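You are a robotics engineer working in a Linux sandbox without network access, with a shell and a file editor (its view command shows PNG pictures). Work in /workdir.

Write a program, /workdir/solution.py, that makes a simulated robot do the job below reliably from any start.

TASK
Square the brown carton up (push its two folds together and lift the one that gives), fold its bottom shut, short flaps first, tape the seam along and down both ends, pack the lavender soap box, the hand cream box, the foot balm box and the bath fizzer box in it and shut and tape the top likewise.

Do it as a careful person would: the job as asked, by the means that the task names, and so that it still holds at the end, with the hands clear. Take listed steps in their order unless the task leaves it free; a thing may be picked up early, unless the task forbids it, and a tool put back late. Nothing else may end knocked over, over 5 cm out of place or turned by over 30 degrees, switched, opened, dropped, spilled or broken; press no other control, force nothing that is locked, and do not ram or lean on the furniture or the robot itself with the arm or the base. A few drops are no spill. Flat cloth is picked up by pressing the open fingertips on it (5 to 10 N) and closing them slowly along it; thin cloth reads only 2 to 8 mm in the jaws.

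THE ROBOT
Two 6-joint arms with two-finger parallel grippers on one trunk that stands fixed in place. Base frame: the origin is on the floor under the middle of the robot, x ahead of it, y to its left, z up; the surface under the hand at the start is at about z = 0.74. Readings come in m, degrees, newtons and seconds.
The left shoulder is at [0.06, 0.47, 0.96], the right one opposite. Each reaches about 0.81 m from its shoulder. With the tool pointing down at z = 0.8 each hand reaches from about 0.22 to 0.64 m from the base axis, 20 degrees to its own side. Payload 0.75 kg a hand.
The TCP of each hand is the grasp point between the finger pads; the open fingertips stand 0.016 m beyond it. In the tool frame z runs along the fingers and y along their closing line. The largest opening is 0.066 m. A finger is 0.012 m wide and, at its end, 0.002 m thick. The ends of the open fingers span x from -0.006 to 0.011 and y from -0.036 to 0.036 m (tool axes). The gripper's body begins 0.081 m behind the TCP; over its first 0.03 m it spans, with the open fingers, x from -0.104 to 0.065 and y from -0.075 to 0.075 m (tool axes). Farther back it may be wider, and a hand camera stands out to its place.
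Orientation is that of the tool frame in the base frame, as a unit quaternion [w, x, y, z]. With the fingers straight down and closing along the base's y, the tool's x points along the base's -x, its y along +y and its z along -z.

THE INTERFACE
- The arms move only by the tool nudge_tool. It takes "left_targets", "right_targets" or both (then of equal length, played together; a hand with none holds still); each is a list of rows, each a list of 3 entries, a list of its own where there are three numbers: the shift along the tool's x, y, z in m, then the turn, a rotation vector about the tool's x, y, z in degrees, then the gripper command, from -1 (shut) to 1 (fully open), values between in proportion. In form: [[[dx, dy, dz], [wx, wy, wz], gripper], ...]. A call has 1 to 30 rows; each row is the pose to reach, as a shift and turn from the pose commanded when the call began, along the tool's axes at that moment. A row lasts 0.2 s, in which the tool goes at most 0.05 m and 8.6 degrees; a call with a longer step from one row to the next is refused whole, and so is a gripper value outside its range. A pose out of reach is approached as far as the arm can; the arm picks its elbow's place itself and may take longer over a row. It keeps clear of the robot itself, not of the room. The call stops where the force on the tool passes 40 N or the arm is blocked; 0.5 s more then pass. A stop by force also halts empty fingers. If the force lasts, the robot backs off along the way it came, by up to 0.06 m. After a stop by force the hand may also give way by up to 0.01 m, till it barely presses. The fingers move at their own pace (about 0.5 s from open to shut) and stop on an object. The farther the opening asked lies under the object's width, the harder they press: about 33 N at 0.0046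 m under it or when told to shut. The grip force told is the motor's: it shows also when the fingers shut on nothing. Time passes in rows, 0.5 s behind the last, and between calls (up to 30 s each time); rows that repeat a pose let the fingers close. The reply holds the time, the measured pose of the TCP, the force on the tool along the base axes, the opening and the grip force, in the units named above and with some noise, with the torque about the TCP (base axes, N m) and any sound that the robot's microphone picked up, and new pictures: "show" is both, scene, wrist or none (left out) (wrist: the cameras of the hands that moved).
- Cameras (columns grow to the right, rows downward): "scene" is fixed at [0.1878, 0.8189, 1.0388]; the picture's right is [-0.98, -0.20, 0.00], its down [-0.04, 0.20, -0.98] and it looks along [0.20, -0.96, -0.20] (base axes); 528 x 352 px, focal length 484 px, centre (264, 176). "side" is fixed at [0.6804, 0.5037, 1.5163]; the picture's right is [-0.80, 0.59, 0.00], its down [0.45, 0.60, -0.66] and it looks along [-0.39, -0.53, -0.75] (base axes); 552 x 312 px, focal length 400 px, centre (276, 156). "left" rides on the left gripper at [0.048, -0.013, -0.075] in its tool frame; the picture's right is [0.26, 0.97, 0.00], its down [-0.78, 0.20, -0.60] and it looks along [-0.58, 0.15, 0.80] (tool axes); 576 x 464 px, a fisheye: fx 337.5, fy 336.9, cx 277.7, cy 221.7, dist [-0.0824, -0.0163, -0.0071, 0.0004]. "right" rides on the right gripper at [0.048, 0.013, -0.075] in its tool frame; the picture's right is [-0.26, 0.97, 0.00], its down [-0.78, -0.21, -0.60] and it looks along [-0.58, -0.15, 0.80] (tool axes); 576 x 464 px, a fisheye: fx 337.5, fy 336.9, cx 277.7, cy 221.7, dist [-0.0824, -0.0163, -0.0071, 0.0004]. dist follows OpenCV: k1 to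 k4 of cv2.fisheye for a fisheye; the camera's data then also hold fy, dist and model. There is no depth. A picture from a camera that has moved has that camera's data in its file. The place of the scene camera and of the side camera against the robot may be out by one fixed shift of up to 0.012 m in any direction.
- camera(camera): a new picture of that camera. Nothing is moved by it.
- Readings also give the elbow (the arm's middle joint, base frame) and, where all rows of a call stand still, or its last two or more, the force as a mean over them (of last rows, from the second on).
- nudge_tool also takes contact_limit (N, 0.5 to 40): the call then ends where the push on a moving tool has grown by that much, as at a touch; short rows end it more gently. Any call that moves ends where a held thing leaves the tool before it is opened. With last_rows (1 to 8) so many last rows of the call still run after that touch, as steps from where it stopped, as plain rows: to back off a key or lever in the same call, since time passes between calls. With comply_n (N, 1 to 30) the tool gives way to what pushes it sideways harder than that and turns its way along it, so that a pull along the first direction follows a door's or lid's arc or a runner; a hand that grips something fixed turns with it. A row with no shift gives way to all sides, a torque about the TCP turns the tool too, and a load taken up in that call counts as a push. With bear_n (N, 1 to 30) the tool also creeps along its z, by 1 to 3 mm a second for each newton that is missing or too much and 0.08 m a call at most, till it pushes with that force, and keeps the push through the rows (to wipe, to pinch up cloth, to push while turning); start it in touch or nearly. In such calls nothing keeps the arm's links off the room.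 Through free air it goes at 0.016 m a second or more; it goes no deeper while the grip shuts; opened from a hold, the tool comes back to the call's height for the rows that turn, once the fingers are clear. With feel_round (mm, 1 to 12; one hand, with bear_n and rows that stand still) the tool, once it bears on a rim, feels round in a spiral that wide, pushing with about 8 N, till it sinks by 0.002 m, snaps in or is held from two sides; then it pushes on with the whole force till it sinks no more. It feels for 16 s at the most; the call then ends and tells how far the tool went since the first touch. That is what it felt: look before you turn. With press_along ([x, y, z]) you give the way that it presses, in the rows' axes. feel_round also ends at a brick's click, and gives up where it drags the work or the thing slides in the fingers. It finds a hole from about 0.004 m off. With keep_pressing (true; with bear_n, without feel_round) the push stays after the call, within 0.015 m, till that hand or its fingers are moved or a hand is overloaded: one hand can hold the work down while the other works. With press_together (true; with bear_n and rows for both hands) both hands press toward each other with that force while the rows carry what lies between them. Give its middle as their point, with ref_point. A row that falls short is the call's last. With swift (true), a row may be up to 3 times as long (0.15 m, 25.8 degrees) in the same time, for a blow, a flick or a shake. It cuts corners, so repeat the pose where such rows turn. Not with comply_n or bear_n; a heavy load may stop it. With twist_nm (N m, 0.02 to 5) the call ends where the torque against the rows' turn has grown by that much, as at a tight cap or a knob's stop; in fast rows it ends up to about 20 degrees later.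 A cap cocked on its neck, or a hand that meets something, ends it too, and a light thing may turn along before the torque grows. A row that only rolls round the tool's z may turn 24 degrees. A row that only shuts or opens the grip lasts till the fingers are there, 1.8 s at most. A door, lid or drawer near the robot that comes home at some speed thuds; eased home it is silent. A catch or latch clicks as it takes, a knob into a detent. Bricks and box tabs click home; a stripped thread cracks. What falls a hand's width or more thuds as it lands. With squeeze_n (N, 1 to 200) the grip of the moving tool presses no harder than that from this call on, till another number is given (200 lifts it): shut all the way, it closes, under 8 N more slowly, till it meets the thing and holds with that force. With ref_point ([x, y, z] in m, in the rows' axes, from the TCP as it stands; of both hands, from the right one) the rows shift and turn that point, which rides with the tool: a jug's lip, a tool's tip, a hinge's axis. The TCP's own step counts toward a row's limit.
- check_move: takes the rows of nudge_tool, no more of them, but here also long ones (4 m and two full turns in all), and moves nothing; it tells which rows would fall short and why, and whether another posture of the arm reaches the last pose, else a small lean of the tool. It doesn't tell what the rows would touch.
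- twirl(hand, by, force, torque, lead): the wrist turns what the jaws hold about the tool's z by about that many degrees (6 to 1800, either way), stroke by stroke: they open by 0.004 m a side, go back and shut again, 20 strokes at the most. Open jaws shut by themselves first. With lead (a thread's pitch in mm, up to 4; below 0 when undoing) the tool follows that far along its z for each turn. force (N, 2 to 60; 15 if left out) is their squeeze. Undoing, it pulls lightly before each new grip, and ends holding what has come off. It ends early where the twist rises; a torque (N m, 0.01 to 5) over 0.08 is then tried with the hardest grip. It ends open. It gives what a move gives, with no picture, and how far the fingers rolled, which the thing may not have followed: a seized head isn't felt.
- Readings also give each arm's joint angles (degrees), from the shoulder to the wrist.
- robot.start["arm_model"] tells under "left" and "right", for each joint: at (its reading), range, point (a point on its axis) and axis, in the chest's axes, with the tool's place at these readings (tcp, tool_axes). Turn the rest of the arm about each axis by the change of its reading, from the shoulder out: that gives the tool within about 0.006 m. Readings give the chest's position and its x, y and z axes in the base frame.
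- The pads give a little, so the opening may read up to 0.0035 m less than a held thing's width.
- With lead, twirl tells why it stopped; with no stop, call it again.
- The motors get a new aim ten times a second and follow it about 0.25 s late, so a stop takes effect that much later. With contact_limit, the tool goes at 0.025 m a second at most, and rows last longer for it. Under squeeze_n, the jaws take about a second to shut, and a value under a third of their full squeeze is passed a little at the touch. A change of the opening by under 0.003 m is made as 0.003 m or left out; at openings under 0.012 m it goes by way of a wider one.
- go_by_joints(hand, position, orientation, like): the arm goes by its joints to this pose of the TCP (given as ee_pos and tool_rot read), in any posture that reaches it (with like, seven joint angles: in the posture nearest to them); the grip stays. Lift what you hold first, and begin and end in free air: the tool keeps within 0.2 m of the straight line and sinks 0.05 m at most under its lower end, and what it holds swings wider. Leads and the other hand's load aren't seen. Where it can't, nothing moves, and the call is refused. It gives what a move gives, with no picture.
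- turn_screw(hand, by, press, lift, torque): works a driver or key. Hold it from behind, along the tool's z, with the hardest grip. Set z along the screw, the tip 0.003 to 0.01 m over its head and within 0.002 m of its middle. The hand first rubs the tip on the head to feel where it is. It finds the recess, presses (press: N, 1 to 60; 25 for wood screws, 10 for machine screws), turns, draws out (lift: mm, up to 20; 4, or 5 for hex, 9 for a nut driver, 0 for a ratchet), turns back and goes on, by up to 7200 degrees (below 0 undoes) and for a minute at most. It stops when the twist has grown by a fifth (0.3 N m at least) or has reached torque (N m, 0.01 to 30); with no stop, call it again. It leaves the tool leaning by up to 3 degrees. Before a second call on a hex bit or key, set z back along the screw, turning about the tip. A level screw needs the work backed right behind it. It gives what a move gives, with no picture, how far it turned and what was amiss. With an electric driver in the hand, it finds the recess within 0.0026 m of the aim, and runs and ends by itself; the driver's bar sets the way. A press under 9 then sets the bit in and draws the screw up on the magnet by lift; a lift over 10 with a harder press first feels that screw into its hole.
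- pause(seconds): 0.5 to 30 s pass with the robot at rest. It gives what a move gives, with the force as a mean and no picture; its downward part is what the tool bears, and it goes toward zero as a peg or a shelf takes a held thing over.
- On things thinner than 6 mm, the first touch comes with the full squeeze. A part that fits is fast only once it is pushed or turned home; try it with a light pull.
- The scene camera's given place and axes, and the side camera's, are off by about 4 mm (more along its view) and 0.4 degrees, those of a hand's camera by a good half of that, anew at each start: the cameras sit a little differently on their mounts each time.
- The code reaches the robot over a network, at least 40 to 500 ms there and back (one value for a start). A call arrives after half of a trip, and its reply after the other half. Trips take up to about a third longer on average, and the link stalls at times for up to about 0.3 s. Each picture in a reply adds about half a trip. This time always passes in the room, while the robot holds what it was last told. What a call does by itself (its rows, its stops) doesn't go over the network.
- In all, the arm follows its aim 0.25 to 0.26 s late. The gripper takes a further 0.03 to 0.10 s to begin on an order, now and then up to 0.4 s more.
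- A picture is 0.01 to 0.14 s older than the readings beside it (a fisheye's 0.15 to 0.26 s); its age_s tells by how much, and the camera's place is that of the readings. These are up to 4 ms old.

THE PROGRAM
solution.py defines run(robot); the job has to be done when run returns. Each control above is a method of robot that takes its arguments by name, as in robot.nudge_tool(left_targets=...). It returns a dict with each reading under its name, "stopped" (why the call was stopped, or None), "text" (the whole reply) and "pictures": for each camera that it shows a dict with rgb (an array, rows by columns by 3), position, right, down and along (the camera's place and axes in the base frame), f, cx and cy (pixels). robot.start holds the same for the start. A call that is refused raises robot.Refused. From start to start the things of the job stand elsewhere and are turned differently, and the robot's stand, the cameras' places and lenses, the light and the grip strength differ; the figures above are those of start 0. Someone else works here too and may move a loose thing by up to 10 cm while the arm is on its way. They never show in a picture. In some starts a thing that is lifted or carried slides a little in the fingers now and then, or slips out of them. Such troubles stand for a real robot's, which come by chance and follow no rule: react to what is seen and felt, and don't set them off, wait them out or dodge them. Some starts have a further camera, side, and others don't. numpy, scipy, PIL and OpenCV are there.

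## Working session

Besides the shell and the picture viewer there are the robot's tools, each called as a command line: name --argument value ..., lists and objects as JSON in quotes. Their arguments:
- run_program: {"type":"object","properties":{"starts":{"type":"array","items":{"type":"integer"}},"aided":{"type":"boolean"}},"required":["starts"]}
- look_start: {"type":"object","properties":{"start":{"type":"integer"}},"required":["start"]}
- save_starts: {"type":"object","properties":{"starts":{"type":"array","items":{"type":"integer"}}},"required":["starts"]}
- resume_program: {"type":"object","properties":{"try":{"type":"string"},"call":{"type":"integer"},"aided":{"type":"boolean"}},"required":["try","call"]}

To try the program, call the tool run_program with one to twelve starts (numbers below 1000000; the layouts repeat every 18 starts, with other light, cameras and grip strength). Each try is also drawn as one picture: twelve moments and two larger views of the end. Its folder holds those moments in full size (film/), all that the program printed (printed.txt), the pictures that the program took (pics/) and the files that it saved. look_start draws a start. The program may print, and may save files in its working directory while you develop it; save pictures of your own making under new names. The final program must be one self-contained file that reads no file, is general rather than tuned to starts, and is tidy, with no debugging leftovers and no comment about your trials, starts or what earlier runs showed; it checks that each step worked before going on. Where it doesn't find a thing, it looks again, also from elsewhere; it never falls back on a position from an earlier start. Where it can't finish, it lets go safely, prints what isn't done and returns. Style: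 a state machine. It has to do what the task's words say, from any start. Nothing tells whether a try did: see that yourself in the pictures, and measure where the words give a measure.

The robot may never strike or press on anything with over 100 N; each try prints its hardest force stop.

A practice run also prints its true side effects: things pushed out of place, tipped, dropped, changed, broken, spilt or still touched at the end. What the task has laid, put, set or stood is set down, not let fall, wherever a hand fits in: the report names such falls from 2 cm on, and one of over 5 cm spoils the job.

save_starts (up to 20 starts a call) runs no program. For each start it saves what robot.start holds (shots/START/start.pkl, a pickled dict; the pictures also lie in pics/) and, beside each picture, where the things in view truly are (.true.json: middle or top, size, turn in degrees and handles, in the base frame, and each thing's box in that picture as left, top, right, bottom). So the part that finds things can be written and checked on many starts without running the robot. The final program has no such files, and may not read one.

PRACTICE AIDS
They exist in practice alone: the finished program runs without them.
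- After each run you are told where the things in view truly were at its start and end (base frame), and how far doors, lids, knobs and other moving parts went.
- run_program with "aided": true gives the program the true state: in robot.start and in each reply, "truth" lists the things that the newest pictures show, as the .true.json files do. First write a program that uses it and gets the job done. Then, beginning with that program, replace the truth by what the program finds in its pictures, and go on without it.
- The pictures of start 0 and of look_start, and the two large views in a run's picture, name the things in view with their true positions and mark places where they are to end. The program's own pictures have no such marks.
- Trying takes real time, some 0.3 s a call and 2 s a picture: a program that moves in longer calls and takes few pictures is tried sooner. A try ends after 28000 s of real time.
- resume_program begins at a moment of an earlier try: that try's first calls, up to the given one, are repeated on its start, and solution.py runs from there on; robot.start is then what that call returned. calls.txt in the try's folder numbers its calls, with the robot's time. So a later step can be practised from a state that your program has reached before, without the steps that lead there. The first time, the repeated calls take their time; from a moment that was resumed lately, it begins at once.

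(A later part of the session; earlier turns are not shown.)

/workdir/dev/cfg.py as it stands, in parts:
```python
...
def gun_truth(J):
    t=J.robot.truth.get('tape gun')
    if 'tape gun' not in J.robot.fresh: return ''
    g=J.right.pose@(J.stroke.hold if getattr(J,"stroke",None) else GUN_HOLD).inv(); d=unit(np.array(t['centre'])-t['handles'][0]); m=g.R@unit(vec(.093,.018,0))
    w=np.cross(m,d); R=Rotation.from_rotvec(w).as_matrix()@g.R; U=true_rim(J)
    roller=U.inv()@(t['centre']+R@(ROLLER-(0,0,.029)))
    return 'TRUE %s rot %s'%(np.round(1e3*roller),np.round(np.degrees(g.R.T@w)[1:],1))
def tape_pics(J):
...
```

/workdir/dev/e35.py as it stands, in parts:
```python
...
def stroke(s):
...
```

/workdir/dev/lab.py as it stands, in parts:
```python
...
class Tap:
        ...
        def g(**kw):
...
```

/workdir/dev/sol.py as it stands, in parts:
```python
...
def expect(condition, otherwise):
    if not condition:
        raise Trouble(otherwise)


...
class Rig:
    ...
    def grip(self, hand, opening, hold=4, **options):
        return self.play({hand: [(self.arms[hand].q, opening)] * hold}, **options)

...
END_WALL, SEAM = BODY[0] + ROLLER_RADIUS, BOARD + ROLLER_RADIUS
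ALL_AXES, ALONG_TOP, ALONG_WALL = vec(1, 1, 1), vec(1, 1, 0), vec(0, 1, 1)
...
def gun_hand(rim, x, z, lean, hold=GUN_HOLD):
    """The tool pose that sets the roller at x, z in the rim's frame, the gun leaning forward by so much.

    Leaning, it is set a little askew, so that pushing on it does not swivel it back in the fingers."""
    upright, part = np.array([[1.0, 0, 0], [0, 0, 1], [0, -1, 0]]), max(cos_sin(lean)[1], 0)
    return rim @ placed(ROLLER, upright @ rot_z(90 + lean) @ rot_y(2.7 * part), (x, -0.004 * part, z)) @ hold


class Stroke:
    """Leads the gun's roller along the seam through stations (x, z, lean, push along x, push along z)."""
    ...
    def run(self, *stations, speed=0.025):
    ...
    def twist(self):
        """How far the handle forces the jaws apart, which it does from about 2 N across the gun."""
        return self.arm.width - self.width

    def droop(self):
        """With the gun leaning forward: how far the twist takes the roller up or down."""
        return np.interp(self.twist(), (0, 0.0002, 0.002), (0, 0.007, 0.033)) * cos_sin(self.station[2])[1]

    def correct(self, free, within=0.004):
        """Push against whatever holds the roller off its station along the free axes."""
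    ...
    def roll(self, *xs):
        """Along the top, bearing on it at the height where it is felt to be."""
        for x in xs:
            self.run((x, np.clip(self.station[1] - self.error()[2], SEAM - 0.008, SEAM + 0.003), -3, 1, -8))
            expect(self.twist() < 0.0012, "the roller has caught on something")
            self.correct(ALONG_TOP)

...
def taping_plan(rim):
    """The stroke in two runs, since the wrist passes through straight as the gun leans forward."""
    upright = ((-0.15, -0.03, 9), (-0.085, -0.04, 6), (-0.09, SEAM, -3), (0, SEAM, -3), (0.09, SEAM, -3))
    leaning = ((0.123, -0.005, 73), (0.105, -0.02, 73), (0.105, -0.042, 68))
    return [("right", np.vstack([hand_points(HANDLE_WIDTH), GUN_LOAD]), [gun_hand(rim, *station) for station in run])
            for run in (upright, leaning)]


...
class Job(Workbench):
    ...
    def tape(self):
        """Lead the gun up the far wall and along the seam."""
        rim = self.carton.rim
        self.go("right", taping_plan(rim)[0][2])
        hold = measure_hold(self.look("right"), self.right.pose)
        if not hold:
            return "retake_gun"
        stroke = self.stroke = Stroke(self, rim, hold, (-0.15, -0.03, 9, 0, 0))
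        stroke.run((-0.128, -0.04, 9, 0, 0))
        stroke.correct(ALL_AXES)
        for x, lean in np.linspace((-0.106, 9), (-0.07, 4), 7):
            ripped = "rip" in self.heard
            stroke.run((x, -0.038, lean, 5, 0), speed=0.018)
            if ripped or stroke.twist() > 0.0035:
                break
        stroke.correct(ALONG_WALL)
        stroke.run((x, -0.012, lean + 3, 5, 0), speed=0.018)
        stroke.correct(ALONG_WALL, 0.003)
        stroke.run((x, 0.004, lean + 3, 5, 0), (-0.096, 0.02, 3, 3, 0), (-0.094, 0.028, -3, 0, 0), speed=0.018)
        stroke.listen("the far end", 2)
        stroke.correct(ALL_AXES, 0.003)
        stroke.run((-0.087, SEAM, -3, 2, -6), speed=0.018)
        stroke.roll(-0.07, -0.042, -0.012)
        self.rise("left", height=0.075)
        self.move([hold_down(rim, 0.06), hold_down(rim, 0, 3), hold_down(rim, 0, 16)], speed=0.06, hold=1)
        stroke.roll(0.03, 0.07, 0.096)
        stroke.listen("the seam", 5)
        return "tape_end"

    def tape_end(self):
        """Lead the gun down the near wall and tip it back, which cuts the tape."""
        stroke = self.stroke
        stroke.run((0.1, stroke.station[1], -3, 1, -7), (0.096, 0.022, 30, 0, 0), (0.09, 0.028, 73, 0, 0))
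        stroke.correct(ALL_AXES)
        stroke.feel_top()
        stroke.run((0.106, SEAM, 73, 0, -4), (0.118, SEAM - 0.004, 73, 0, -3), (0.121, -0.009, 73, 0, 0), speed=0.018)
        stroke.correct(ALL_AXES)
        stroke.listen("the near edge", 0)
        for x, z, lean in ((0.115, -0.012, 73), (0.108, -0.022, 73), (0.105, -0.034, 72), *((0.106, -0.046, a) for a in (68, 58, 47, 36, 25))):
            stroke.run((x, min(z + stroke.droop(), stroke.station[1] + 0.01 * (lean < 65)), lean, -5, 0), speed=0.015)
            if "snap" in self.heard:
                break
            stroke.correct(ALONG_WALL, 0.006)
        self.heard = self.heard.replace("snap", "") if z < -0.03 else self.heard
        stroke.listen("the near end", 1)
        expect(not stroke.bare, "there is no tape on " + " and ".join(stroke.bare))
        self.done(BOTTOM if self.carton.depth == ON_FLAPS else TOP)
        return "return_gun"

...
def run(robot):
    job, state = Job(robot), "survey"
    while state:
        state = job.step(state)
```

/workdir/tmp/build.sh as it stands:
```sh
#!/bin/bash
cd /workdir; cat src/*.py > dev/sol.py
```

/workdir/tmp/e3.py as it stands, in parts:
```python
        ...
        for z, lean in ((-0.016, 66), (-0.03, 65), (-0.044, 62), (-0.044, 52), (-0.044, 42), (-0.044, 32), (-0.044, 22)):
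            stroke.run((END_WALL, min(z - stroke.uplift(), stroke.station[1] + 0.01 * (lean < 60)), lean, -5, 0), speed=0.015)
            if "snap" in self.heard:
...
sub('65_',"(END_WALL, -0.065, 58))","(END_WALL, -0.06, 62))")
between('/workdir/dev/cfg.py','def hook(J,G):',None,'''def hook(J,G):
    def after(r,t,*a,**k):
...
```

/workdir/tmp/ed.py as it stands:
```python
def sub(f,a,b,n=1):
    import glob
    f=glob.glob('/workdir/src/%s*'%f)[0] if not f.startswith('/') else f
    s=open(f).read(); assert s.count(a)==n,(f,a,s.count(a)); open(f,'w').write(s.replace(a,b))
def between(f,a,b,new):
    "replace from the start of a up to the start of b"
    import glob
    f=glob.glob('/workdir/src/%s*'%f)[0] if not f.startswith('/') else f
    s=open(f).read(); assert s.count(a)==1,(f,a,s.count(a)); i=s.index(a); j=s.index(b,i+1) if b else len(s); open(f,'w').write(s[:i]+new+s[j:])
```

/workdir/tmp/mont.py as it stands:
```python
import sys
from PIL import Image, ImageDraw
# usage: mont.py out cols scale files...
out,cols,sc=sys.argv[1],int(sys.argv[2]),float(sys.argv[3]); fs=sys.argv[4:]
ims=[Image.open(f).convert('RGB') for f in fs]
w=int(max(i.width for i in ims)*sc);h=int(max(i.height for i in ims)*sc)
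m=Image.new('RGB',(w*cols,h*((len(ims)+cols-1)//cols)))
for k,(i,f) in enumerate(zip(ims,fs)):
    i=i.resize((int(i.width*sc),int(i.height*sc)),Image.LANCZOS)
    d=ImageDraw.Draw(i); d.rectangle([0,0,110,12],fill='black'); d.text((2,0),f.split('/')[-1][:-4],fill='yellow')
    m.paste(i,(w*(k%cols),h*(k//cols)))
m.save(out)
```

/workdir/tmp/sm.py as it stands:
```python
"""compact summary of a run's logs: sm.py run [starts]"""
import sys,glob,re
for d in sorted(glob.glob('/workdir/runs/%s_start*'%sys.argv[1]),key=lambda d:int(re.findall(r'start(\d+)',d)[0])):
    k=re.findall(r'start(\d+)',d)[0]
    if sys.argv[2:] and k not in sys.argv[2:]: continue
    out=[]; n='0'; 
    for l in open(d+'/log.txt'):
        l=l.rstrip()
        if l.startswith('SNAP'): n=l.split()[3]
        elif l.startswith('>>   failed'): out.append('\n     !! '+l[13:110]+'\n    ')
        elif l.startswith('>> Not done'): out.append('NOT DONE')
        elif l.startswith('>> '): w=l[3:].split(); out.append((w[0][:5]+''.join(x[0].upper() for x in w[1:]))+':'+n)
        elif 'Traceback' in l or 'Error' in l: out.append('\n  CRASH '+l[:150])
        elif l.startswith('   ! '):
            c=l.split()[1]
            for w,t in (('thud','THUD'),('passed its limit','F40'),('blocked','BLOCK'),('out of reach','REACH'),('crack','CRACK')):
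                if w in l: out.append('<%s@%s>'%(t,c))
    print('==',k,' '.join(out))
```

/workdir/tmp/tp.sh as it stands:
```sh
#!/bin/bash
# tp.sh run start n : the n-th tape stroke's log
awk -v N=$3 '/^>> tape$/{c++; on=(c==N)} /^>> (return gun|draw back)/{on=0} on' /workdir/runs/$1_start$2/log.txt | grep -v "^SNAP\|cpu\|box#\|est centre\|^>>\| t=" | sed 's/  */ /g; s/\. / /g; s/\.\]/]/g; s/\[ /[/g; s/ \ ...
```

```bash
cd /workdir && bash tmp/tp.sh 081 11 1; python3 tmp/mont.py tmp/m.png 2 1 runs/081_start11/t_*.png
```

```text
#324 [-128 -40 9 0 0] err [2 3 -3] w 21.8 G22 F [-8 -6 -3] TRUE [-126 -5 -36] rot [0.6 -0.7]
#326 [-106 -38 9 5 0] err [-2 5 -3] w 22.6 G22 F [-11 -5 -3] TRUE [-115 -6 -35] rot [0.2 3.3]
#328 [-100 -38 8 5 0] err [-2 4 -3] w 22.9 G22 F [-8 -4 -5] TRUE [-115 -4 -34] rot [-0.2 5.2]
#330 [-94 -38 7 5 0] err [-1 3 -3] w 23.3 G22 F [-10 -5 -5] TRUE [-115 -4 -34] rot [-0.2 6.5] < rip>
#332 [-88 -38 6 5 0] err [-1 4 -3] w 24.1 G22 F [-11 -6 -4] TRUE [-114 -5 -35] rot [0 7.9]
#334 [-88 -12 10 5 0] err [-1 1 -1] w 24.1 G22 F [-9 -3 -5] TRUE [-113 -3 -10] rot [0.1 7.8] < rip>
#336 [-94 28 -3 0 0] err [0 0 -4] w 21.8 G21 F [8 5 -8] TRUE [-88 -0 30] rot [0.1 -1.4] < rip>
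#338 [-94 28 -3 0 0] err [0 0 -2] w 21.8 G22 F [7 4 -7] TRUE [-91 -0 28] rot [0.4 -0.7]
#340 [-87 16 -3 2 -6] err [-5 2 -1] w 21.8 G22 F [-7 -3 3] TRUE [-77 -3 14] rot [0.5 -1.1] < rip>
#342 [-70 16 -3 1 -8] err [0 -1 0] w 21.8 G22 F [-8 -5 6] TRUE [-66 -0 14] rot [0.6 -0.8]
#344 [-42 16 -3 1 -8] err [-1 -1 0] w 21.8 G22 F [-6 -4 4] TRUE [-36 0 14] rot [0.5 -1.2] < rip>
#346 [-12 16 -3 1 -8] err [-1 -1 0] w 21.8 G22 F [-7 -5 4] TRUE [-8 1 13] rot [0.3 -0.7] < rip>
#350 [30 16 -3 1 -8] err [-1 -1 0] w 21.8 G22 F [-5 -4 3] TRUE [37 2 14] rot [0.6 -1.5] < rip>
#352 [70 16 -3 1 -8] err [1 -1 0] w 21.8 G22 F [-6 -4 4] TRUE [73 2 14] rot [0.7 -1.3] < rip, rip>
#354 [96 16 -3 1 -8] err [1 -1 0] w 21.8 G22 F [-4 -3 4] TRUE [100 6 15] rot [-0.3 -1.3] < rip>
#358 [90 28 73 0 0] err [-2 2 -3] w 21.8 G22 F [-2 4 -3] TRUE [91 -2 23] rot [-0.6 -1.6]
#360 [90 16 73 0 -5] err [1 -1 -1] w 21.8 G22 F [-2 3 1] TRUE [88 -0 13] rot [0.1 -0.5]
#362 [121 -9 73 0 0] err [1 4 -6] w 21.8 G22 F [-2 3 -4] TRUE [120 -6 -7] rot [0.7 -1.1]
#364 [121 -9 73 0 0] err [0 1 -2] w 21.8 G22 F [-2 2 -3] TRUE [121 -3 -13] rot [0.5 -1.5]
#366 [115 -12 73 -5 0] err [7 -2 -2] w 22.9 G22 F [4 -1 -3] TRUE [116 9 -28] rot [-2.1 -5.6] < rip>
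#368 [108 -12 73 -5 0] err [4 -1 1] w 23.7 G22 F [7 -5 -7] TRUE [117 9 -39] rot [-2.6 -8.1]
#370 [105 -12 72 -5 0] err [3 0 -1] w 23.7 G22 F [7 -5 -6] TRUE [117 9 -39] rot [-2.9 -8.6]
#372 [106 -16 68 -5 0] err [6 -1 -2] w 23.7 G22 F [6 -5 -6] TRUE [118 13 -43] rot [-3.6 -9.1]
#374 [106 -17 58 -5 0] err [9 -2 -1] w 23.7 G22 F [4 -5 -7] TRUE [118 15 -42] rot [-4 -8.9]
#376 [106 -19 47 -5 0] err [12 -1 -4] w 23.7 G22 F [4 -6 -6] TRUE [120 12 -36] rot [-3.4 -9.2]
#378 [106 -23 36 -5 0] err [11 0 -6] w 23.7 G22 F [2 -7 -4] TRUE [123 11 -35] rot [-2.9 -9.1] < snap>
```

View /workdir/tmp/m.png

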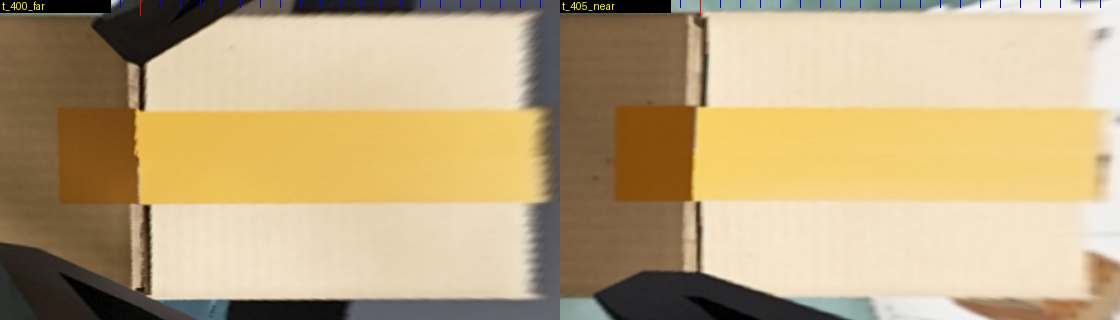

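```bash
cd /workdir/tmp && cat > p1.py <<'E'
from ed import *
sub('80','''Stroke(self, rim, hold, (-0.15, -0.03, 9, 0, 0))
        stroke.run((-0.128, -0.04, 9, 0, 0))''','''Stroke(self, rim, hold, (-0.15, -0.03, 8, 0, 0))
        stroke.run((-0.128, -0.05, 8, 0, 0))''')
sub('80','np.linspace((-0.106, 9), (-0.07, 4), 7)','np.linspace((-0.106, 8), (-0.07, 3), 7)')
sub('80','stroke.run((x, -0.038, lean, 5, 0), speed=0.018)','stroke.run((x, -0.05, lean, 5, 0), speed=0.018)')
sub('80','(x, -0.012, lean + 3, 5, 0)','(x, -0.012, lean + 4, 5, 0)')
sub('80','(x, 0.004, lean + 3, 5, 0)','(x, 0.004, lean + 4, 5, 0)')
sub('80','(-0.087, SEAM, -3, 2, -6)','(-0.089, SEAM, -3, 2, -6)')
sub('80','''        for x, z, lean in ((0.115, -0.012, 73), (0.108, -0.022, 73), (0.105, -0.034, 72), *((0.106, -0.046, a) for a in (68, 58, 47, 36, 25))):
''','''        descent = ((0.115, -0.012, 73), (0.108, -0.022, 73), (0.105, -0.034, 72), (0.106, -0.046, 68))
        for x, z, lean in descent + tuple((0.106, -0.058, lean) for lean in (63, 54, 45, 35, 25)):
''')
sub('80','stroke.station[1] + 0.01 * (lean < 65))','stroke.station[1] + 0.01 * (lean < 60))')
sub('65','(x, -0.004 * part, z)','(x, -0.006 * part, z)')
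sub('65','((-0.15, -0.03, 9), (-0.085, -0.04, 6),','((-0.15, -0.03, 8), (-0.085, -0.05, 5),')
sub('65','(0.105, -0.02, 73), (0.105, -0.042, 68))','(0.105, -0.025, 73), (0.106, -0.055, 63))')
sub('/workdir/dev/cfg.py',"return 'TRUE %s rot %s'%(np.round(1e3*roller),np.round(np.degrees(g.R.T@w)[1:],1))","return 'TRUE %s rot %s th %.1f'%(np.round(1e3*roller),np.round(np.degrees(g.R.T@w)[1:],1),-np.degrees(np.arcsin((U.R.T@d)[1])))")
E
python3 p1.py && cd .. && bash tmp/build.sh && grep -n "SNAP" runs/079_start3/log.txt | sed -n 14,30p
```

```text
78:SNAP tape call 313 t 645.2
99:SNAP tape_end call 340 t 688.9
115:SNAP return_gun call 361 t 718.4
120:SNAP turn_over call 385 t 775.8
127:SNAP spread_flaps call 416 t 849.0
139:SNAP pick_box call 449 t 916.0
142:SNAP set_box call 462 t 942.5
147:SNAP pick_box call 471 t 958.6
150:SNAP set_box call 485 t 981.8
155:SNAP pick_box call 494 t 999.1
158:SNAP set_box call 506 t 1019.2
163:SNAP pick_box call 516 t 1034.8
166:SNAP set_box call 528 t 1054.7
176:SNAP fold_short_flaps call 544 t 1081.8
182:SNAP fold_long_flaps call 575 t 1142.4
188:SNAP fetch_gun call 594 t 1178.0
192:SNAP tape call 613 t 1207.4
```

resume_program --try "079_start3" --call 613 --aided true

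```text
start 3: the program ran to its end; ended at 1346 s after 82 calls; force stops 0; side effects: care tray was pushed out of place; picture: runs/082_start3/film.png
truly, at the start (base frame, m): lavender soap box middle [0.347, 0.253, 0.759], turned -85.0 degrees; brown carton inside top [0.427, -0.112, 0.813], turned -103.0 degrees; hand cream box middle [0.432, 0.255, 0.761], turned -85.0 degrees; foot balm box middle [0.355, 0.115, 0.758], turned -85.0 degrees; bath fizzer box middle [0.44, 0.115, 0.769], turned -85.0 degrees; brown carton front bottom flap middle [0.386, -0.103, 0.742], turned to 0.0 degrees (shut 90.0, open 0.0); brown carton left bottom flap middle [0.396, -0.074, 0.748], turned to 0.0 degrees (shut 90.0, open 0.0); brown carton back bottom flap middle [0.355, -0.239, 0.751], turned to 0.0 degrees (shut 90.0, open 0.0); brown carton right bottom flap middle [0.352, -0.269, 0.744], turned to -0.0 degrees (shut 90.0, open 0.0); brown carton left wall middle [0.477, -0.092, 0.748], turned to 2.0 degrees (shut 90.0, open 0.0); brown carton back wall middle [0.439, -0.258, 0.751], turned to 178.0 degrees (shut 90.0, open 0.0); brown carton left top flap middle [0.557, -0.11, 0.748], turned to 0.0 degrees (shut 90.0, open 0.0); brown carton front top flap middle [0.554, -0.141, 0.742], turned to 0.0 degrees (shut 90.0, open 0.0); brown carton back top flap middle [0.524, -0.277, 0.751], turned to 0.0 degrees (shut 90.0, open 0.0); grey gift tray middle [0.393, 0.189, 0.746], turned -85.0 degrees
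truly, at the end (base frame, m): brown carton middle [0.363, -0.176, 0.792], turned 161.0 degrees; lavender soap box middle [0.433, -0.149, 0.762], turned -108.0 degrees; brown carton inside top [0.386, -0.108, 0.748], turned 161.0 degrees; hand cream box middle [0.396, -0.068, 0.764], turned 161.0 degrees; foot balm box middle [0.326, -0.107, 0.761], turned -108.0 degrees; bath fizzer box middle [0.375, -0.127, 0.768], turned -111.0 degrees; brown carton right top flap middle [0.322, -0.085, 0.838], turned to 91.9 degrees (shut 90.0, open 0.0); brown carton right wall middle [0.288, -0.074, 0.792], turned to 88.1 degrees (shut 90.0, open 0.0); brown carton back top flap middle [0.394, -0.072, 0.843], turned to 90.4 degrees (shut 90.0, open 0.0); brown carton front top flap middle [0.374, -0.142, 0.843], turned to 90.3 degrees (shut 90.0, open 0.0); brown carton back wall middle [0.406, -0.039, 0.792], turned to 91.9 degrees (shut 90.0, open 0.0); brown carton back bottom flap middle [0.394, -0.072, 0.742], turned to 90.0 degrees (shut 90.0, open 0.0); brown carton front bottom flap middle [0.374, -0.142, 0.742], turned to 90.0 degrees (shut 90.0, open 0.0); brown carton left top flap middle [0.446, -0.13, 0.839], turned to 90.7 degrees (shut 90.0, open 0.0); brown carton left bottom flap middle [0.446, -0.13, 0.745], turned to 89.7 degrees (shut 90.0, open 0.0); brown carton left wall middle [0.48, -0.14, 0.792], turned to 88.1 degrees (shut 90.0, open 0.0)
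truly, parts that move: brown carton front bottom flap turns from 90 (shut) to 0 (open) degrees: 0 at the start, -0.8 to 90.8 on the way, 90 at the end; brown carton left bottom flap turns from 90 (shut) to 0 (open) degrees: 0 at the start, 0 to 155.4 on the way, 89.7 at the end; brown carton back bottom flap turns from 90 (shut) to 0 (open) degrees: 0 at the start, -7.4 to 90.7 on the way, 90 at the end; brown carton right bottom flap turns from 90 (shut) to 0 (open) degrees: -0 at the start, -0 to 165.5 on the way, 89.8 at the end; brown carton left wall turns from 90 (shut) to 0 (open) degrees: 2 at the start, 2 to 135 on the way, 88.1 at the end; brown carton back wall turns from 90 (shut) to 0 (open) degrees: 178 at the start, 45 to 178 on the way, 91.9 at the end; brown carton left top flap turns from 90 (shut) to 0 (open) degrees: 0 at the start, 0 to 149.4 on the way, 90.7 at the end; brown carton front top flap turns from 90 (shut) to 0 (open) degrees: 0 at the start, -152.6 to 90.5 on the way, 90.3 at the end
```

```bash
cd /workdir && bash tmp/tp.sh 082 3 1 | sed 's/ G[0-9]* / /'; python3 tmp/mont.py tmp/m.png 2 1 runs/082_start3/t_*.png
```

```text
#618 [-128 -50 8 0 0] err [-1 3 -2] w 21.6 F [-6 -5 -4] TRUE [-124 -0 -45] rot [-0 -0.9] th -0.4
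#620 [-106 -50 8 5 0] err [-4 4 -3] w 21.6 F [-9 -5 -5] TRUE [-114 -2 -45] rot [0.3 3.5] th 0.4 < rip>
#622 [-100 -50 7 5 0] err [-1 3 -3] w 21.9 F [-8 -6 -5] TRUE [-115 -0 -45] rot [-0.1 4.6] th 0.0
#624 [-100 -12 11 5 0] err [-3 3 -1] w 22.1 F [-8 -4 -5] TRUE [-113 -2 -8] rot [0.2 5] th 2.5 < rip>
#626 [-94 28 -3 0 0] err [1 1 -3] w 21.9 F [5 4 -6] TRUE [-112 -1 29] rot [1 4.9] th 3.0 < rip>
#628 [-89 16 -3 2 -6] err [-5 1 0] w 21.9 F [-2 -2 5] TRUE [-100 1 14] rot [0.6 4.7] th 0.9 < rip>
#630 [-70 15 -3 1 -8] err [1 -3 0] w 21.9 F [-5 -4 4] TRUE [-88 4 14] rot [0.7 4.9] th 0.5
#632 [-42 15 -3 1 -8] err [2 -3 0] w 21.9 F [-5 -4 3] TRUE [-60 5 14] rot [0.3 5.1] th -0.1 < rip>
#634 [-12 15 -3 1 -8] err [1 -3 0] w 21.9 F [-4 -3 3] TRUE [-28 5 14] rot [0.1 4.4] th -0.3 < rip>
#638 [30 15 -3 1 -8] err [1 -3 0] w 21.9 F [-4 -4 4] TRUE [14 4 14] rot [0.4 4.2] th 0.3 < rip>
#640 [70 15 -3 1 -8] err [0 -4 0] w 21.9 F [-3 -5 2] TRUE [57 6 15] rot [0 3.9] th 0.1 < rip, rip>
#642 [96 15 -3 1 -8] err [2 -4 0] w 21.9 F [-4 -4 3] TRUE [81 5 15] rot [-0.2 3.9] th 0.1 < rip>
#646 [90 28 73 0 0] err [3 3 -4] w 21.6 F [-3 4 -1] TRUE [87 -3 36] rot [-2.1 1] th -0.2 < rip>
#648 [90 16 73 0 -5] err [1 -3 6] w 21.6 F [0 -1 0] TRUE [88 3 14] rot [-2 0.8] th -0.8
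#650 [121 -9 73 0 0] err [1 4 -5] w 21.6 F [-2 3 -2] TRUE [119 -5 -6] rot [-1.9 0.8] th 0.5
#652 [121 -9 73 0 0] err [1 2 -2] w 21.6 F [0 2 -2] TRUE [120 -2 -10] rot [-2.4 0.3] th -0.2
#654 [115 -12 73 -5 0] err [4 -3 -1] w 21.6 F [5 -1 -1] TRUE [117 4 -27] rot [-2.8 -3.5] th -1.8 < rip>
#656 [108 -22 73 -5 0] err [5 -3 0] w 22.1 F [5 0 0] TRUE [117 16 -47] rot [-6.5 -6.6] th -5.8 < rip>
#658 [105 -23 72 -5 0] err [3 -1 3] w 22.3 F [7 -3 -8] TRUE [118 17 -52] rot [-7.4 -7.3] th -6.0
#660 [106 -32 68 -5 0] err [6 -1 0] w 22.3 F [6 -3 -8] TRUE [117 18 -58] rot [-7.6 -6.9] th -6.4
#662 [106 -45 63 -5 0] err [8 -3 0] w 22.3 F [5 -4 -8] TRUE [118 19 -69] rot [-7.3 -7.6] th -6.4
#664 [106 -45 54 -5 0] err [10 -3 0] w 22.3 F [5 -5 -7] TRUE [118 20 -67] rot [-7.3 -7.5] th -6.4
#666 [106 -46 45 -5 0] err [9 1 -4] w 22.3 F [7 -3 -6] TRUE [122 18 -61] rot [-7.4 -7.7] th -5.7 < snap>
```

View /workdir/tmp/m.png

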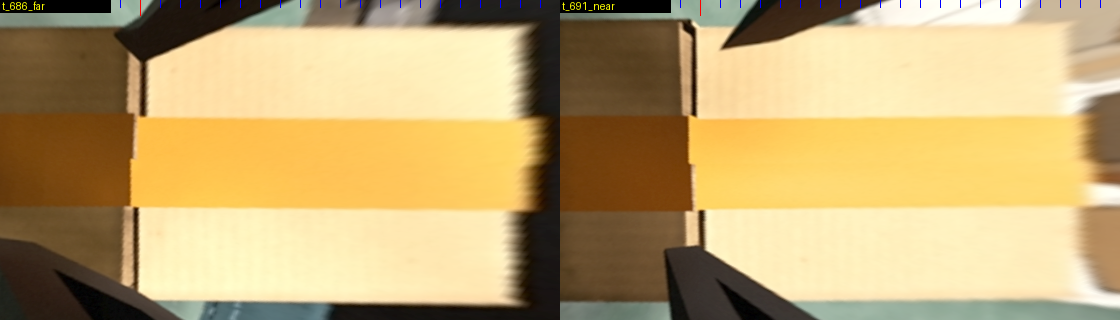

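```bash
cd /workdir/tmp && cat > p1.py <<'E'
from ed import *
sub('80','''        stroke.correct(ALL_AXES, 0.003)
        stroke.run((-0.089, SEAM, -3, 2, -6), speed=0.018)
        stroke.roll(-0.07, -0.042, -0.012)''','''        stroke.correct(ALL_AXES, 0.003)
        x = -0.087 + stroke.trail()
        stroke.run((x - 0.006, 0.028, -3, 0, 0), (x, SEAM, -3, 2, -6), speed=0.018)
        stroke.roll(x + 0.018, -0.04, -0.012)''')
sub('65','''    def droop(self):''','''    def trail(self):
        """With the gun upright in free air: how far the roller trails by the twist that has stayed."""
        return np.interp(self.twist(), (0.0001, 0.0003, 0.001), (0, 0.012, 0.018))

    def droop(self):''')
sub('65','(x, -0.006 * part, z)','(x, -0.01 * part, z)')
sub('65','expect(self.twist() < 0.0012, "the roller has caught on something")','expect(self.twist() < 0.0015, "the roller has caught on something")')
E
python3 p1.py && cd .. && bash tmp/build.sh
cat src/70_bench.py
```

```text
# ----------------------------------------------------------- the workbench

PARKED = {"left": Pose((0.30, 0.42, 1.06), aim(0)), "right": Pose((0.30, -0.45, 1.06), aim(0))}
LOW_THINGS = Block(Pose(), (-1, -2, 0), (2, 2, TABLE + 0.06))


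class Workbench(Rig):
    """The arms with what is known of the things on the table, and the ways to find, reach and shift these."""

    def __init__(self, robot):
        super().__init__(robot)
        self.table, self.flat, self.carton, self.tray, self.gun = LOW_THINGS, None, None, None, None
        self.boxes, self.views, self.sightings = {}, [], []

    # Keeping clear.

    def obstacles(self, *without):
        """All that is not in a hand. Until the small things have been found, one layer stands for them."""
        if self.gun is None:
            return [STAND, self.table, LOW_THINGS]
        things = {name: [Block(place, *box_block(BOXES[name]))] for name, place in self.boxes.items()}
        things["tray"] = [Block(self.tray, *TRAY_BLOCK)]
        things["tape gun"] = [Block(self.gun, *part) for part in GUN_PARTS]
        things["carton"] = self.carton.blocks() if self.carton else [Block(self.flat, *FLAT_BLOCK)]
        without += (self.left.holds, self.right.holds)
        return [STAND, self.table] + [block for name, blocks in things.items() if name not in without for block in blocks]

    def clearance(self, points, *without):
        return min(block.distance(points) for block in self.obstacles(*without))

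    def ease(self, plan, *without, besides=()):
        """How comfortably a plan can be carried out: 1 is ample, 0 is not at all."""
        tracks = []
        for hand, _, poses in plan:
            tracks.append(best_track(self.arms[hand], poses))
            if tracks[-1] is None:
                return 0.0
        blocks, least = self.obstacles(*without) + list(besides), min(1.0, *map(comfort, tracks))
        for (hand, points, _), track in zip(plan, tracks):
            for q in track:
                least = min(least, Space(self.arms[hand], blocks, points).room(q) / 0.015)
                if least <= 0:
                    return 0.0
        return least

    def space(self, hand):
        arm = self.arms[hand]
        return Space(arm, [TABLE_TOP] + self.obstacles(), np.vstack([hand_points(arm.opening), arm.load]), self.arms[OTHER[hand]])

    def travel(self, hand, goal):
        """Bring an arm round all obstacles into a posture. An idle other arm makes way if it has to."""
        other = self.arms[OTHER[hand]]
        for _ in range(3):
            if self.arms[hand].unsure:
                self.anchor(hand)
            route = self.space(hand).route(goal)
            if not route and not other.holds and other.target.gap(PARKED[other.hand])[0] > 0.02:
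                self.park(other.hand)
                route = self.space(hand).route(goal)
            expect(route, f"the {hand} hand finds no way to {np.round(self.arms[hand].place(goal).p, 3)}")
            stopped = self.swing(hand, route)
            if stopped != FELL_SHORT:
                break
        expect(not stopped, f"the {hand} hand was stopped on its way: {stopped}")

    def go(self, hand, poses, opening=None):
        """Bring a hand to the first of these poses, in a posture that reaches the others too."""
        track = best_track(self.arms[hand], poses, -0.5)
        expect(track, f"the {hand} hand cannot reach {np.round(poses[0].p, 3)}")
        if opening is not None and opening != self.arms[hand].opening:
            self.grip(hand, opening, 2)
        self.travel(hand, track[0])

    def park(self, hand):
        self.go(hand, [PARKED[hand]])

    def rise(self, *hands, height=0.06):
        """Stop pressing and go straight up."""
        self.move(**{hand: [self.arms[hand].pose, self.arms[hand].pose.shifted(0, 0, height)] for hand in hands}, speed=0.08)

    def work(self, touch, frame, *stages, **options):
        """Take both hands through some stages of a piece of work."""
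        stopped = self.lead(*both(touch, frame, *stages), **options)
        if stopped and "left the tool" in stopped:
            stopped = self.lead(*both(touch, frame, stages[-1]), **options)
        expect(not stopped or "left the tool" in stopped, f"the hands were stopped: {stopped}")

    # Finding things.

    def inspect(self, hand, points, count=1):
        """Pictures of some points from different sides, taken with little travel."""
        arm, views = self.arms[hand], []
        if arm.opening != OPEN:
            self.grip(hand, OPEN, 2)
        postures = viewing_postures(self.space(hand), points, (0.26, 0.39), 30, 0.75)
        while postures and len(views) < count:
            self.travel(hand, min(postures, key=lambda q: np.abs(q - arm.q).max()))
            views.append(self.look(hand))
            postures = [q for q in postures if np.linalg.norm(arm.place(q).p - arm.target.p) > 0.1]
        return views

    def sight(self, hand, name, count):
        """Look at the flat carton or the tray from several postures. Returns how many of the looks told its place."""
        shape, sight = {"flat": (flat_edges()[0][::6], sight_flat), "tray": (TRAY_SHAPE, sight_tray)}[name]
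        place, found = getattr(self, name), 0
        self.grip(hand, OPEN, 1)
        space = self.space(hand)
        for q in telling_tour(space, viewing_postures(space, place @ shape, (0.21, 0.35), 70), count + 4):
            self.travel(hand, q)
            view = self.look(hand)
            self.views.append(view)
            camera = sight(view, place)
            if camera is not None:
                self.sightings.append(Sighting(hand, view.joints, view.mount, camera, name))
                found += 1
            if found == count:
                break
        self.park(hand)
        return found

    def forget(self, name):
        """The flat carton or the tray no longer lies where it was sighted."""
        self.sightings = [s._replace(place=f"{name} until {len(self.sightings)}") if s.place == name else s
                          for s in self.sightings]

    def learn(self):
        """Work out the arms' errors, and where the flat carton and the tray lie, from all sightings so far."""
        self.sightings, (errors, places, _) = explain(self.sightings)
        for hand, arm in self.arms.items():
            arm.q = arm.q + errors[hand][:6] - arm.errors[:6]
            arm.errors = errors[hand]
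        for view in self.views:
            view.pose = true_camera(view.hand, view.joints, view.mount, errors[view.hand])
        self.flat, self.tray = places.get("flat", self.flat), places.get("tray", self.tray)

    def find_tray(self, views):
        guess = max((spot_tray(view, self.tray.p, 0.3) for view in views), key=lambda found: found[1])[0]
        guess = moved(guess, 0, 0, 180 * (abs(wrap(guess.yaw - self.tray.yaw)) > 90))
        x, share, _ = fit_outline(views, is_not_mat, lambda x: [moved(guess, *x) @ TRAY_SHAPE], vec(0.02, 0.02, 6), crisp=False)
        expect(share > 0.4, "the tray does not show")
        self.tray = moved(guess, *x)

    def find_boxes(self, views, names):
        """Find these boxes on the tray or round it, with more pictures if need be."""
        for name in names:
            for reach in (0.17, 0.3, 0.4):
                place, score = find_box(views, BOXES[name], self.tray.p, reach, self.table)
                if score > 0.25:
                    break
                views = self.inspect("left", self.tray @ TRAY_SHAPE, 3)
            expect(score > 0.25, f"the {name} does not show")
            self.boxes[name] = place

    def find_gun(self, views):
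        """Find the tape gun in these pictures or in new ones."""
        for _ in range(3):
            place, share = max(map(spot_gun, views), key=lambda found: found[1], default=(None, 0))
            if share > 0.4:
                self.gun = fit_gun(views, place)[0]
                return
            views = self.inspect("right", (self.gun or on_table(0.44, -0.52, 0)) @ np.vstack(GUN_SHAPE), 2)
        raise Trouble("the tape gun does not show")

    def find_carton(self, skew=3.0, guesses=()):
        """Measure the opened carton with two pictures, from the hands that are free."""
        hands = [hand for hand in HANDS if not self.arms[hand].holds]
        for enough in (0.55, 0.45, 0.38):
            views = [view for hand in hands for view in self.inspect(hand, self.carton.points(), 2 // len(hands))]
            expect(views, "there is no view of the carton")
            carton, share, _ = max((guess.search(views, skew) for guess in (self.carton, *guesses)), key=lambda fit: fit[1])
            if share > enough:
                self.carton = carton
                return
        raise Trouble("the carton does not stand as it should")

    # Shifting things.

    def put_back(self, hand):
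        """Set what a hand holds down where it belongs."""
        arm = self.arms[hand]
        self.go(hand, [arm.source.shifted(0, 0, 0.17), arm.source])
        self.move(**{hand: arm.source.shifted(0, 0, 0.05)}, speed=0.05)
        self.lead(**{hand: arm.source}, speed=0.025, hold=1, contact_limit=15)
        self.grip(hand, min(arm.width + 0.028, OPEN), 3, squeeze_n=200)
        arm.holds, arm.load = None, NO_LOAD
        self.rise(hand, height=0.1)

    def slide(self, way, grips, force, *without):
        """Press on a thing and take it along a way. grips: for each hand, points on the thing and tool axes to choose from.

        Returns False, with nothing moved, if a hand cannot follow the way."""
        paths = {hand: easiest((dragging(way, point, R, force) for point, R in choices),
                               lambda path: self.ease([(hand, hand_points(SHUT), path)], *without))
                 for hand, choices in grips.items()}
        if not all(paths.values()):
            return False
        for hand, path in paths.items():
            self.go(hand, path, SHUT)
        self.move(**{hand: path[1] for hand, path in paths.items()}, speed=0.06)
        self.settle(*paths)
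        self.move(**{hand: path[2] for hand, path in paths.items()}, speed=0.025, hold=1)
        self.move(**{hand: path[3:] for hand, path in paths.items()}, speed=0.06, turn=20, hold=1)
        self.rise(*paths, height=0.07)
        return True

    def slide_tray(self, goal):
        """Slide the tray, with what is on it, by a fingertip near its middle."""
        own = ("tray", *self.boxes)
        way = slide_way(self.tray, goal, lambda place: self.clearance(place @ block_points(*TRAY_BLOCK), *own))
        expect(way, "there is no way to slide the tray")
        boxes = [Block(place, *box_block(BOXES[name])) for name, place in self.boxes.items()]
        spots = sorted(product(np.arange(-0.07, 0.071, 0.005), np.arange(-0.04, 0.041, 0.005), [TRAY_FLOOR]), key=np.linalg.norm)
        spots = [spot for spot in spots if self.table.depth([self.tray @ spot, goal @ spot]) > 0.025]
        fingers = hand_points(SHUT)
        for hand, gap in product(HANDS, (0.008, 0.004)):
            axes = [aim(heading, 8, roll) for heading in (SIDE[hand] * 45, SIDE[hand] * 90, 0) for roll in (90, -90, 180)]
            grips = ((spot, R) for spot in spots for R in axes
                     if all(box.distance(placed(FINGERTIP, R, self.tray @ spot) @ fingers) > gap for box in boxes))
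            if self.slide(way, {hand: islice(grips, 60)}, 12, *own):
                self.boxes = {name: goal @ self.tray.inv() @ place for name, place in self.boxes.items()}
                self.tray = goal
                return
        raise Trouble("neither hand can slide the tray")

    def pinch(self, hands, flaps, rims, bend=0):
        """Take the carton by a flap, lead it through some rims and let go. Returns False if no hand can."""
        plan = easiest(pinching_plans(self.carton, hands, flaps, rims, bend), lambda plan: self.ease(plan, "carton"))
        if not plan:
            return False
        hand, _, path = plan[0]
        arm = self.arms[hand]
        self.park(OTHER[hand])
        self.go(hand, path, OPEN)
        self.settle(hand, within=0.003)
        self.move(**{hand: path[1]}, speed=0.05)
        self.settle(hand, within=0.003)
        self.grip(hand, SHUT)
        expect(arm.width > 0.0005, "the fingers missed the flap")
        self.move(**{hand: path[2:-1]}, speed=0.07, turn=22, hold=1)
        self.grip(hand, OPEN, 3)
        self.move(**{hand: arm.target @ Pose((0, 0, -0.036))}, speed=0.06)
        self.carton = self.carton.at(standing(rims[-1], self.carton.depth))
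        return True

    def carton_room(self, rim):
        """How well the carton would stand there: 1 is well on the table and clear of everything."""
        carton = self.carton.at(rim)
        return min((self.table.depth([rim.p]) - 0.04) / 0.015, self.clearance(carton.points(), "carton") / 0.015)

    def carry_carton(self, goal):
        """Take the carton by a flap to a place, or as far toward it as one grip reaches. Returns False if no hand can."""
        carton, loaded = self.carton, len(self.boxes) < len(BOXES)
        way = slide_way(carton.rim, goal, lambda rim: self.clearance(carton.at(rim).points(), "carton"))
        upright = [k for k in range(4) if abs(carton.angles[k]) < 30]
        for count in (10, 8, 6, 4, 2) if way else ():
            lifted = [rim.shifted(0, 0, 0.002 if loaded else 0.008) for rim in [carton.rim] + way[:count]]
            if self.pinch(HANDS, upright, [carton.rim] + lifted + [way[count - 1].shifted(0, 0, -0.001)]):
                return True
        return False

    def place_carton(self, ease, best, turns=range(-20, 21, 5)):
        """Unless ease(carton) is good where it stands, bring the carton to the nearest place to the best one where it is."""
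        def worth(rim):
            value = ease(self.carton.at(rim))
            return value > 0 and min(value, self.carton_room(rim))

        self.carton = self.carton.facing(best.yaw)
        if worth(self.carton.rim) > 0.6:
            return
        places = [moved(best, x, y, yaw) for x in np.arange(-0.09, 0.1, 0.01) for y in np.arange(-0.1, 0.1, 0.0125) for yaw in turns]
        goal = easiest((standing(place, self.carton.depth) for place in by_distance(places, best)), worth)
        expect(goal, "there is no place on the table for the next step")
        for _ in range(4):
            if worth(self.carton.rim) > 0.8 * worth(goal) or not self.carry_carton(goal):
                break
            self.find_carton()
            self.carton = self.carton.facing(best.yaw)
            if worth(self.carton.rim) > 0.3 * worth(goal):
                break
        expect(worth(self.carton.rim) > 0, "the carton could not be brought to its place")
```

```bash
cd /workdir && python3 tmp/sm.py 079 6 4 10 11 1 | cut -c1-900
```

```text
== 1 surve:0 calib:16 takeS:99 clearT:101 alignF:119 sightF:121 openF:148 strai:171 standU:195 foldSF:213 foldLF:230 fetchG:263 tape:284 
     !! the right hand was stopped on its way: stopped in row 5 (right hand): the held thing left the too
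     drawB:289 lookA:304 foldLF:314 fetchG:333 tape:357 tapeE:404 
     !! there is no tape on the far end and the seam and the near end
     drawB:437 lookA:454 foldLF:465 
     !! the carton could not be brought to its place
     drawB:475 lookA:483 foldLF:493 
     !! the carton could not be brought to its place
     drawB:503 lookA:511 foldLF:521 
     !! the carton could not be brought to its place
     drawB:531 lookA:539 foldLF:549 
     !! the carton could not be brought to its place
     giveU:559 NOT DONE
== 4 surve:0 calib:16 takeS:89 clearT:91 alignF:113 sightF:125 openF:160 strai:185 standU:209 foldSF:226 foldLF:244 fetchG:278 tape:297 <BLOCK@339> 
     !! the tape gun was stopped: stopped in row 5 (right hand): the arm was blocked; the commanded pose 
     drawB:343 lookA:359 foldLF:370 
     !! the carton could not be brought to its place
     drawB:380 lookA:388 foldLF:398 <REACH@399> 
     !! the left hand finds no way to [0.267 0.056 1.063]
     drawB:405 lookA:411 
     !! the left hand finds no way to [0.348 0.095 1.021]
     drawB:416 lookA:422 
     !! the left hand finds no way to [0.29  0.023 1.06 ]
     drawB:427 lookA:433 
     !! the left hand finds no way to [0.306 0.01  1.022]
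     drawB:438 lookA:444 
     !! the left hand finds no way to [0.376 0.059 1.05 ]
     giveU:449 NOT DONE
== 6 surve:0 calib:16 takeS:100 clearT:102 alignF:121 sightF:135 openF:164 strai:187 standU:210 foldSF:229 foldLF:245 fetchG:277 tape:296 tapeE:326 returG:352 <REACH@356> turnO:378 spreaF:418 <F40@421> <F40@424> 
     !! the hands were stopped: stopped in row 8 (right hand): the force on the tool passed its limit at 
     drawB:428 lookA:436 spreaF:467 <F40@470> <F40@472> 
     !! the hands were stopped: stopped in row 7 (right hand): the force on the tool passed its limit at 
     drawB:476 lookA:484 spreaF:509 <F40@514> 
     !! the fingers missed the flap
     drawB:521 lookA:529 spreaF:561 
     !! the carton could not be brought to its place
     giveU:565 NOT DONE
== 10 surve:0 calib:16 takeS:86 clearT:88 alignF:107 sightF:119 openF:149 strai:172 standU:195 foldSF:213 foldLF:229 fetchG:262 tape:280 tapeE:313 returG:334 turnO:357 spreaF:395 pickB:435 setB:446 pickB:455 setB:467 pickB:476 setB:488 pickB:498 setB:512 foldSF:529 foldLF:558 fetchG:577 tape:599 tapeE:627 
     !! there is no tape on the near end
     drawB:646 lookA:663 foldLF:674 fetchG:693 tape:711 tapeE:740 
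     !! there is no tape on the near end
     drawB:762 lookA:779 foldLF:790 <F40@800> 
     !! the right hand was stopped on its way: stopped in row 21 (right hand): the force on the tool pass
     drawB:804 lookA:812 foldLF:823 fetchG:844 tape:862 tapeE:895 
     !! there is no tape on the near end
     drawB:916 lookA:933 foldLF:944 <REACH@965> fetchG:979 tape:1000 tapeE:1034 
     !! there is no tape on the near end
     giveU:1056 <F40@1082> NOT DONE
== 11 surve:0 calib:16 takeS:84 clearT:86 alignF:105 sightF:114 alignF:146 sightF:160 openF:188 strai:210 standU:233 foldSF:250 foldLF:267 fetchG:300 tape:319 tapeE:349 
     !! there is no tape on the far end
     drawB:371 lookA:388 foldLF:399 fetchG:419 tape:437 tapeE:474 
     !! there is no tape on the far end and the near end
     drawB:499 lookA:516 foldLF:527 fetchG:547 tape:566 tapeE:597 
     !! there is no tape on the far end and the near end
     drawB:627 lookA:644 foldLF:655 fetchG:675 tape:694 retakG:698 <F40@699> 
     !! the right hand was stopped on its way: stopped in row 5 (right hand): the force on the tool passe
     drawB:703 lookA:716 foldLF:727 fetchG:747 <F40@767> 
     !! the hands were stopped: stopped in row 8 (right hand): the force on the tool passed its limit at 
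     drawB:771 lookA:779 foldLF:790 fetchG:813 tape:832 tapeE:878 
     !! there is no tape on the far end and the seam and the near end
     giveU:913 NOT DONE
```

```bash
cd /workdir && cat src/61_touches.py | sed -n '/^def flip/,$p' | head -90; cat tmp/lg.sh; bash tmp/lg.sh 079 6 352 420 | cut -c1-220 | head -40
```

```text
def flipped(carton, angle, lift):
    return tumbled(carton, FLIP_AXLE, carton.rim.R @ rot_y(-angle), lift)


def flip(carton, hand, angle, lift, gap=0.0, force=0):
    """The carton is squeezed between the hands; it turns on the left fingertip as the right hand rolls.

    The right fingertips grip only while they stand nearly square to the wall, so that hand tilts no sooner than the table demands."""
    side, rim = SIDE[hand], flipped(carton, angle, lift)
    if hand == "left":
        rim, R = placed(FLIP_AXLE, carton.rim.R, rim @ FLIP_AXLE), aim(90, 60)
    else:
        tilt = np.interp((rim @ FLIP_AXLE)[2] - TABLE, (0.046, 0.054, 0.066, 0.1), (26, 18, 14, 6))
        R = np.array([[0.0, -1, 0], [0, 0, -1], [1, 0, 0]]) @ rot_z(30) @ rot_y(tilt)
    return Touch(rim, BACK_CORNER, R, FLIP_AXLE + (0, side * (BODY[1] + gap), 0), (0, -side * force, 0))


def flipping_plan(carton):
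    return plan_for((SHUT, OPEN), both(flip, carton, (0, 0, 0.03), *[(a, 0.02) for a in range(0, 181, 45)], (180, 0, 0.04)))
#!/bin/bash
# lg.sh run start a b : log lines between SNAP call a and SNAP call b
awk -v A=$3 -v B=$4 '/^SNAP/{n=$4; on=(n>=A && n<B)} on' /workdir/runs/$1_start$2/log.txt | grep -v "^SNAP\|cpu\|est centre\|box \[" | sed 's/  */ /g; s/\. / /g; s/\.\]/]/g' | cut -c1-${W:-200}
>> return gun
 ! 356 right hand out of reach, approached as far as the arm can: row 9 (row 9: the arm can't take that pose from this posture; short by 0.004 m and 2.0 degrees)
 ! 360 stopped in row 11 (right hand): the force on the tool changed by as much as was asked; the commanded pose now lies on the row's line, as far along as the tool got
 box#377 [ 0.331 -0.072 0.861] yaw -5.8 up [-0.002 0.002 -1 ] rms 1.5 bbf=90 btf=0 bw=92 fbf=90 ftf=0 lbf=91 ltf=0 lw=87 rbf=98 rw=87
>> turn over
 fit#384 [ 0.332 -0.067 0.911] yaw 175.7 skew 3.1 [91 84 84 80] share 0.80 n 459 moved [-1 -1]
 fit#408 [ 0.315 -0.076 0.845] yaw 177.0 skew 1.3 [-9 -9 -0 1] share 0.43 n 427 moved [-17 -8]
 fit#414 [ 0.316 -0.076 0.845] yaw 176.0 skew 2.3 [-10 -16 2 -8] share 0.45 n 343 moved [-15 -9]
 box#417 [ 0.333 -0.085 0.844] yaw 83.0 up [-1 -0.03 -0.001] rms 1.2 btf=0 bw=92 fbf=90 ftf=-1 ltf=0 lw=87 rtf=0 rw=87
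>> spread flaps
 ! 421 stopped in row 2 (right hand): the force on the tool passed its limit at 47 N (the readings are from after the stop); the commanded pose is now the measured one
 ! 424 stopped in row 8 (right hand): the force on the tool passed its limit at 49 N (the readings are from after the stop); the commanded pose is now the measured one
 TROUBLE the hands were stopped: stopped in row 8 (right hand): the force on the tool passed its limit at 49 N (the readings are from after the stop); the commanded pose is now the measured one ['plac
#424 t=867.5 l e[-6.4 -3.1 6.2] 5.0° F[ 0.5 -0.9 0.3] w65.8 r e[ 0.1 -1 -3.6] 0.5° F[-2 -1.2 3.2] w65.8
>> failed: the hands were stopped: stopped in row 8 (right hand): the force on the tool passed its limit at 49 N (the readings are from after the stop); the commanded pose is now the measured one
 box#427 [ 0.334 -0.085 0.844] yaw 82.8 up [-1 -0.027 -0.001] rms 1.1 btf=0 bw=92 fbf=90 ftf=-1 ltf=0 lw=87 rtf=0 rw=87
 tray true [0.398, 0.326, 0.746] 172.0 est-true [ 3 9 -6]
```

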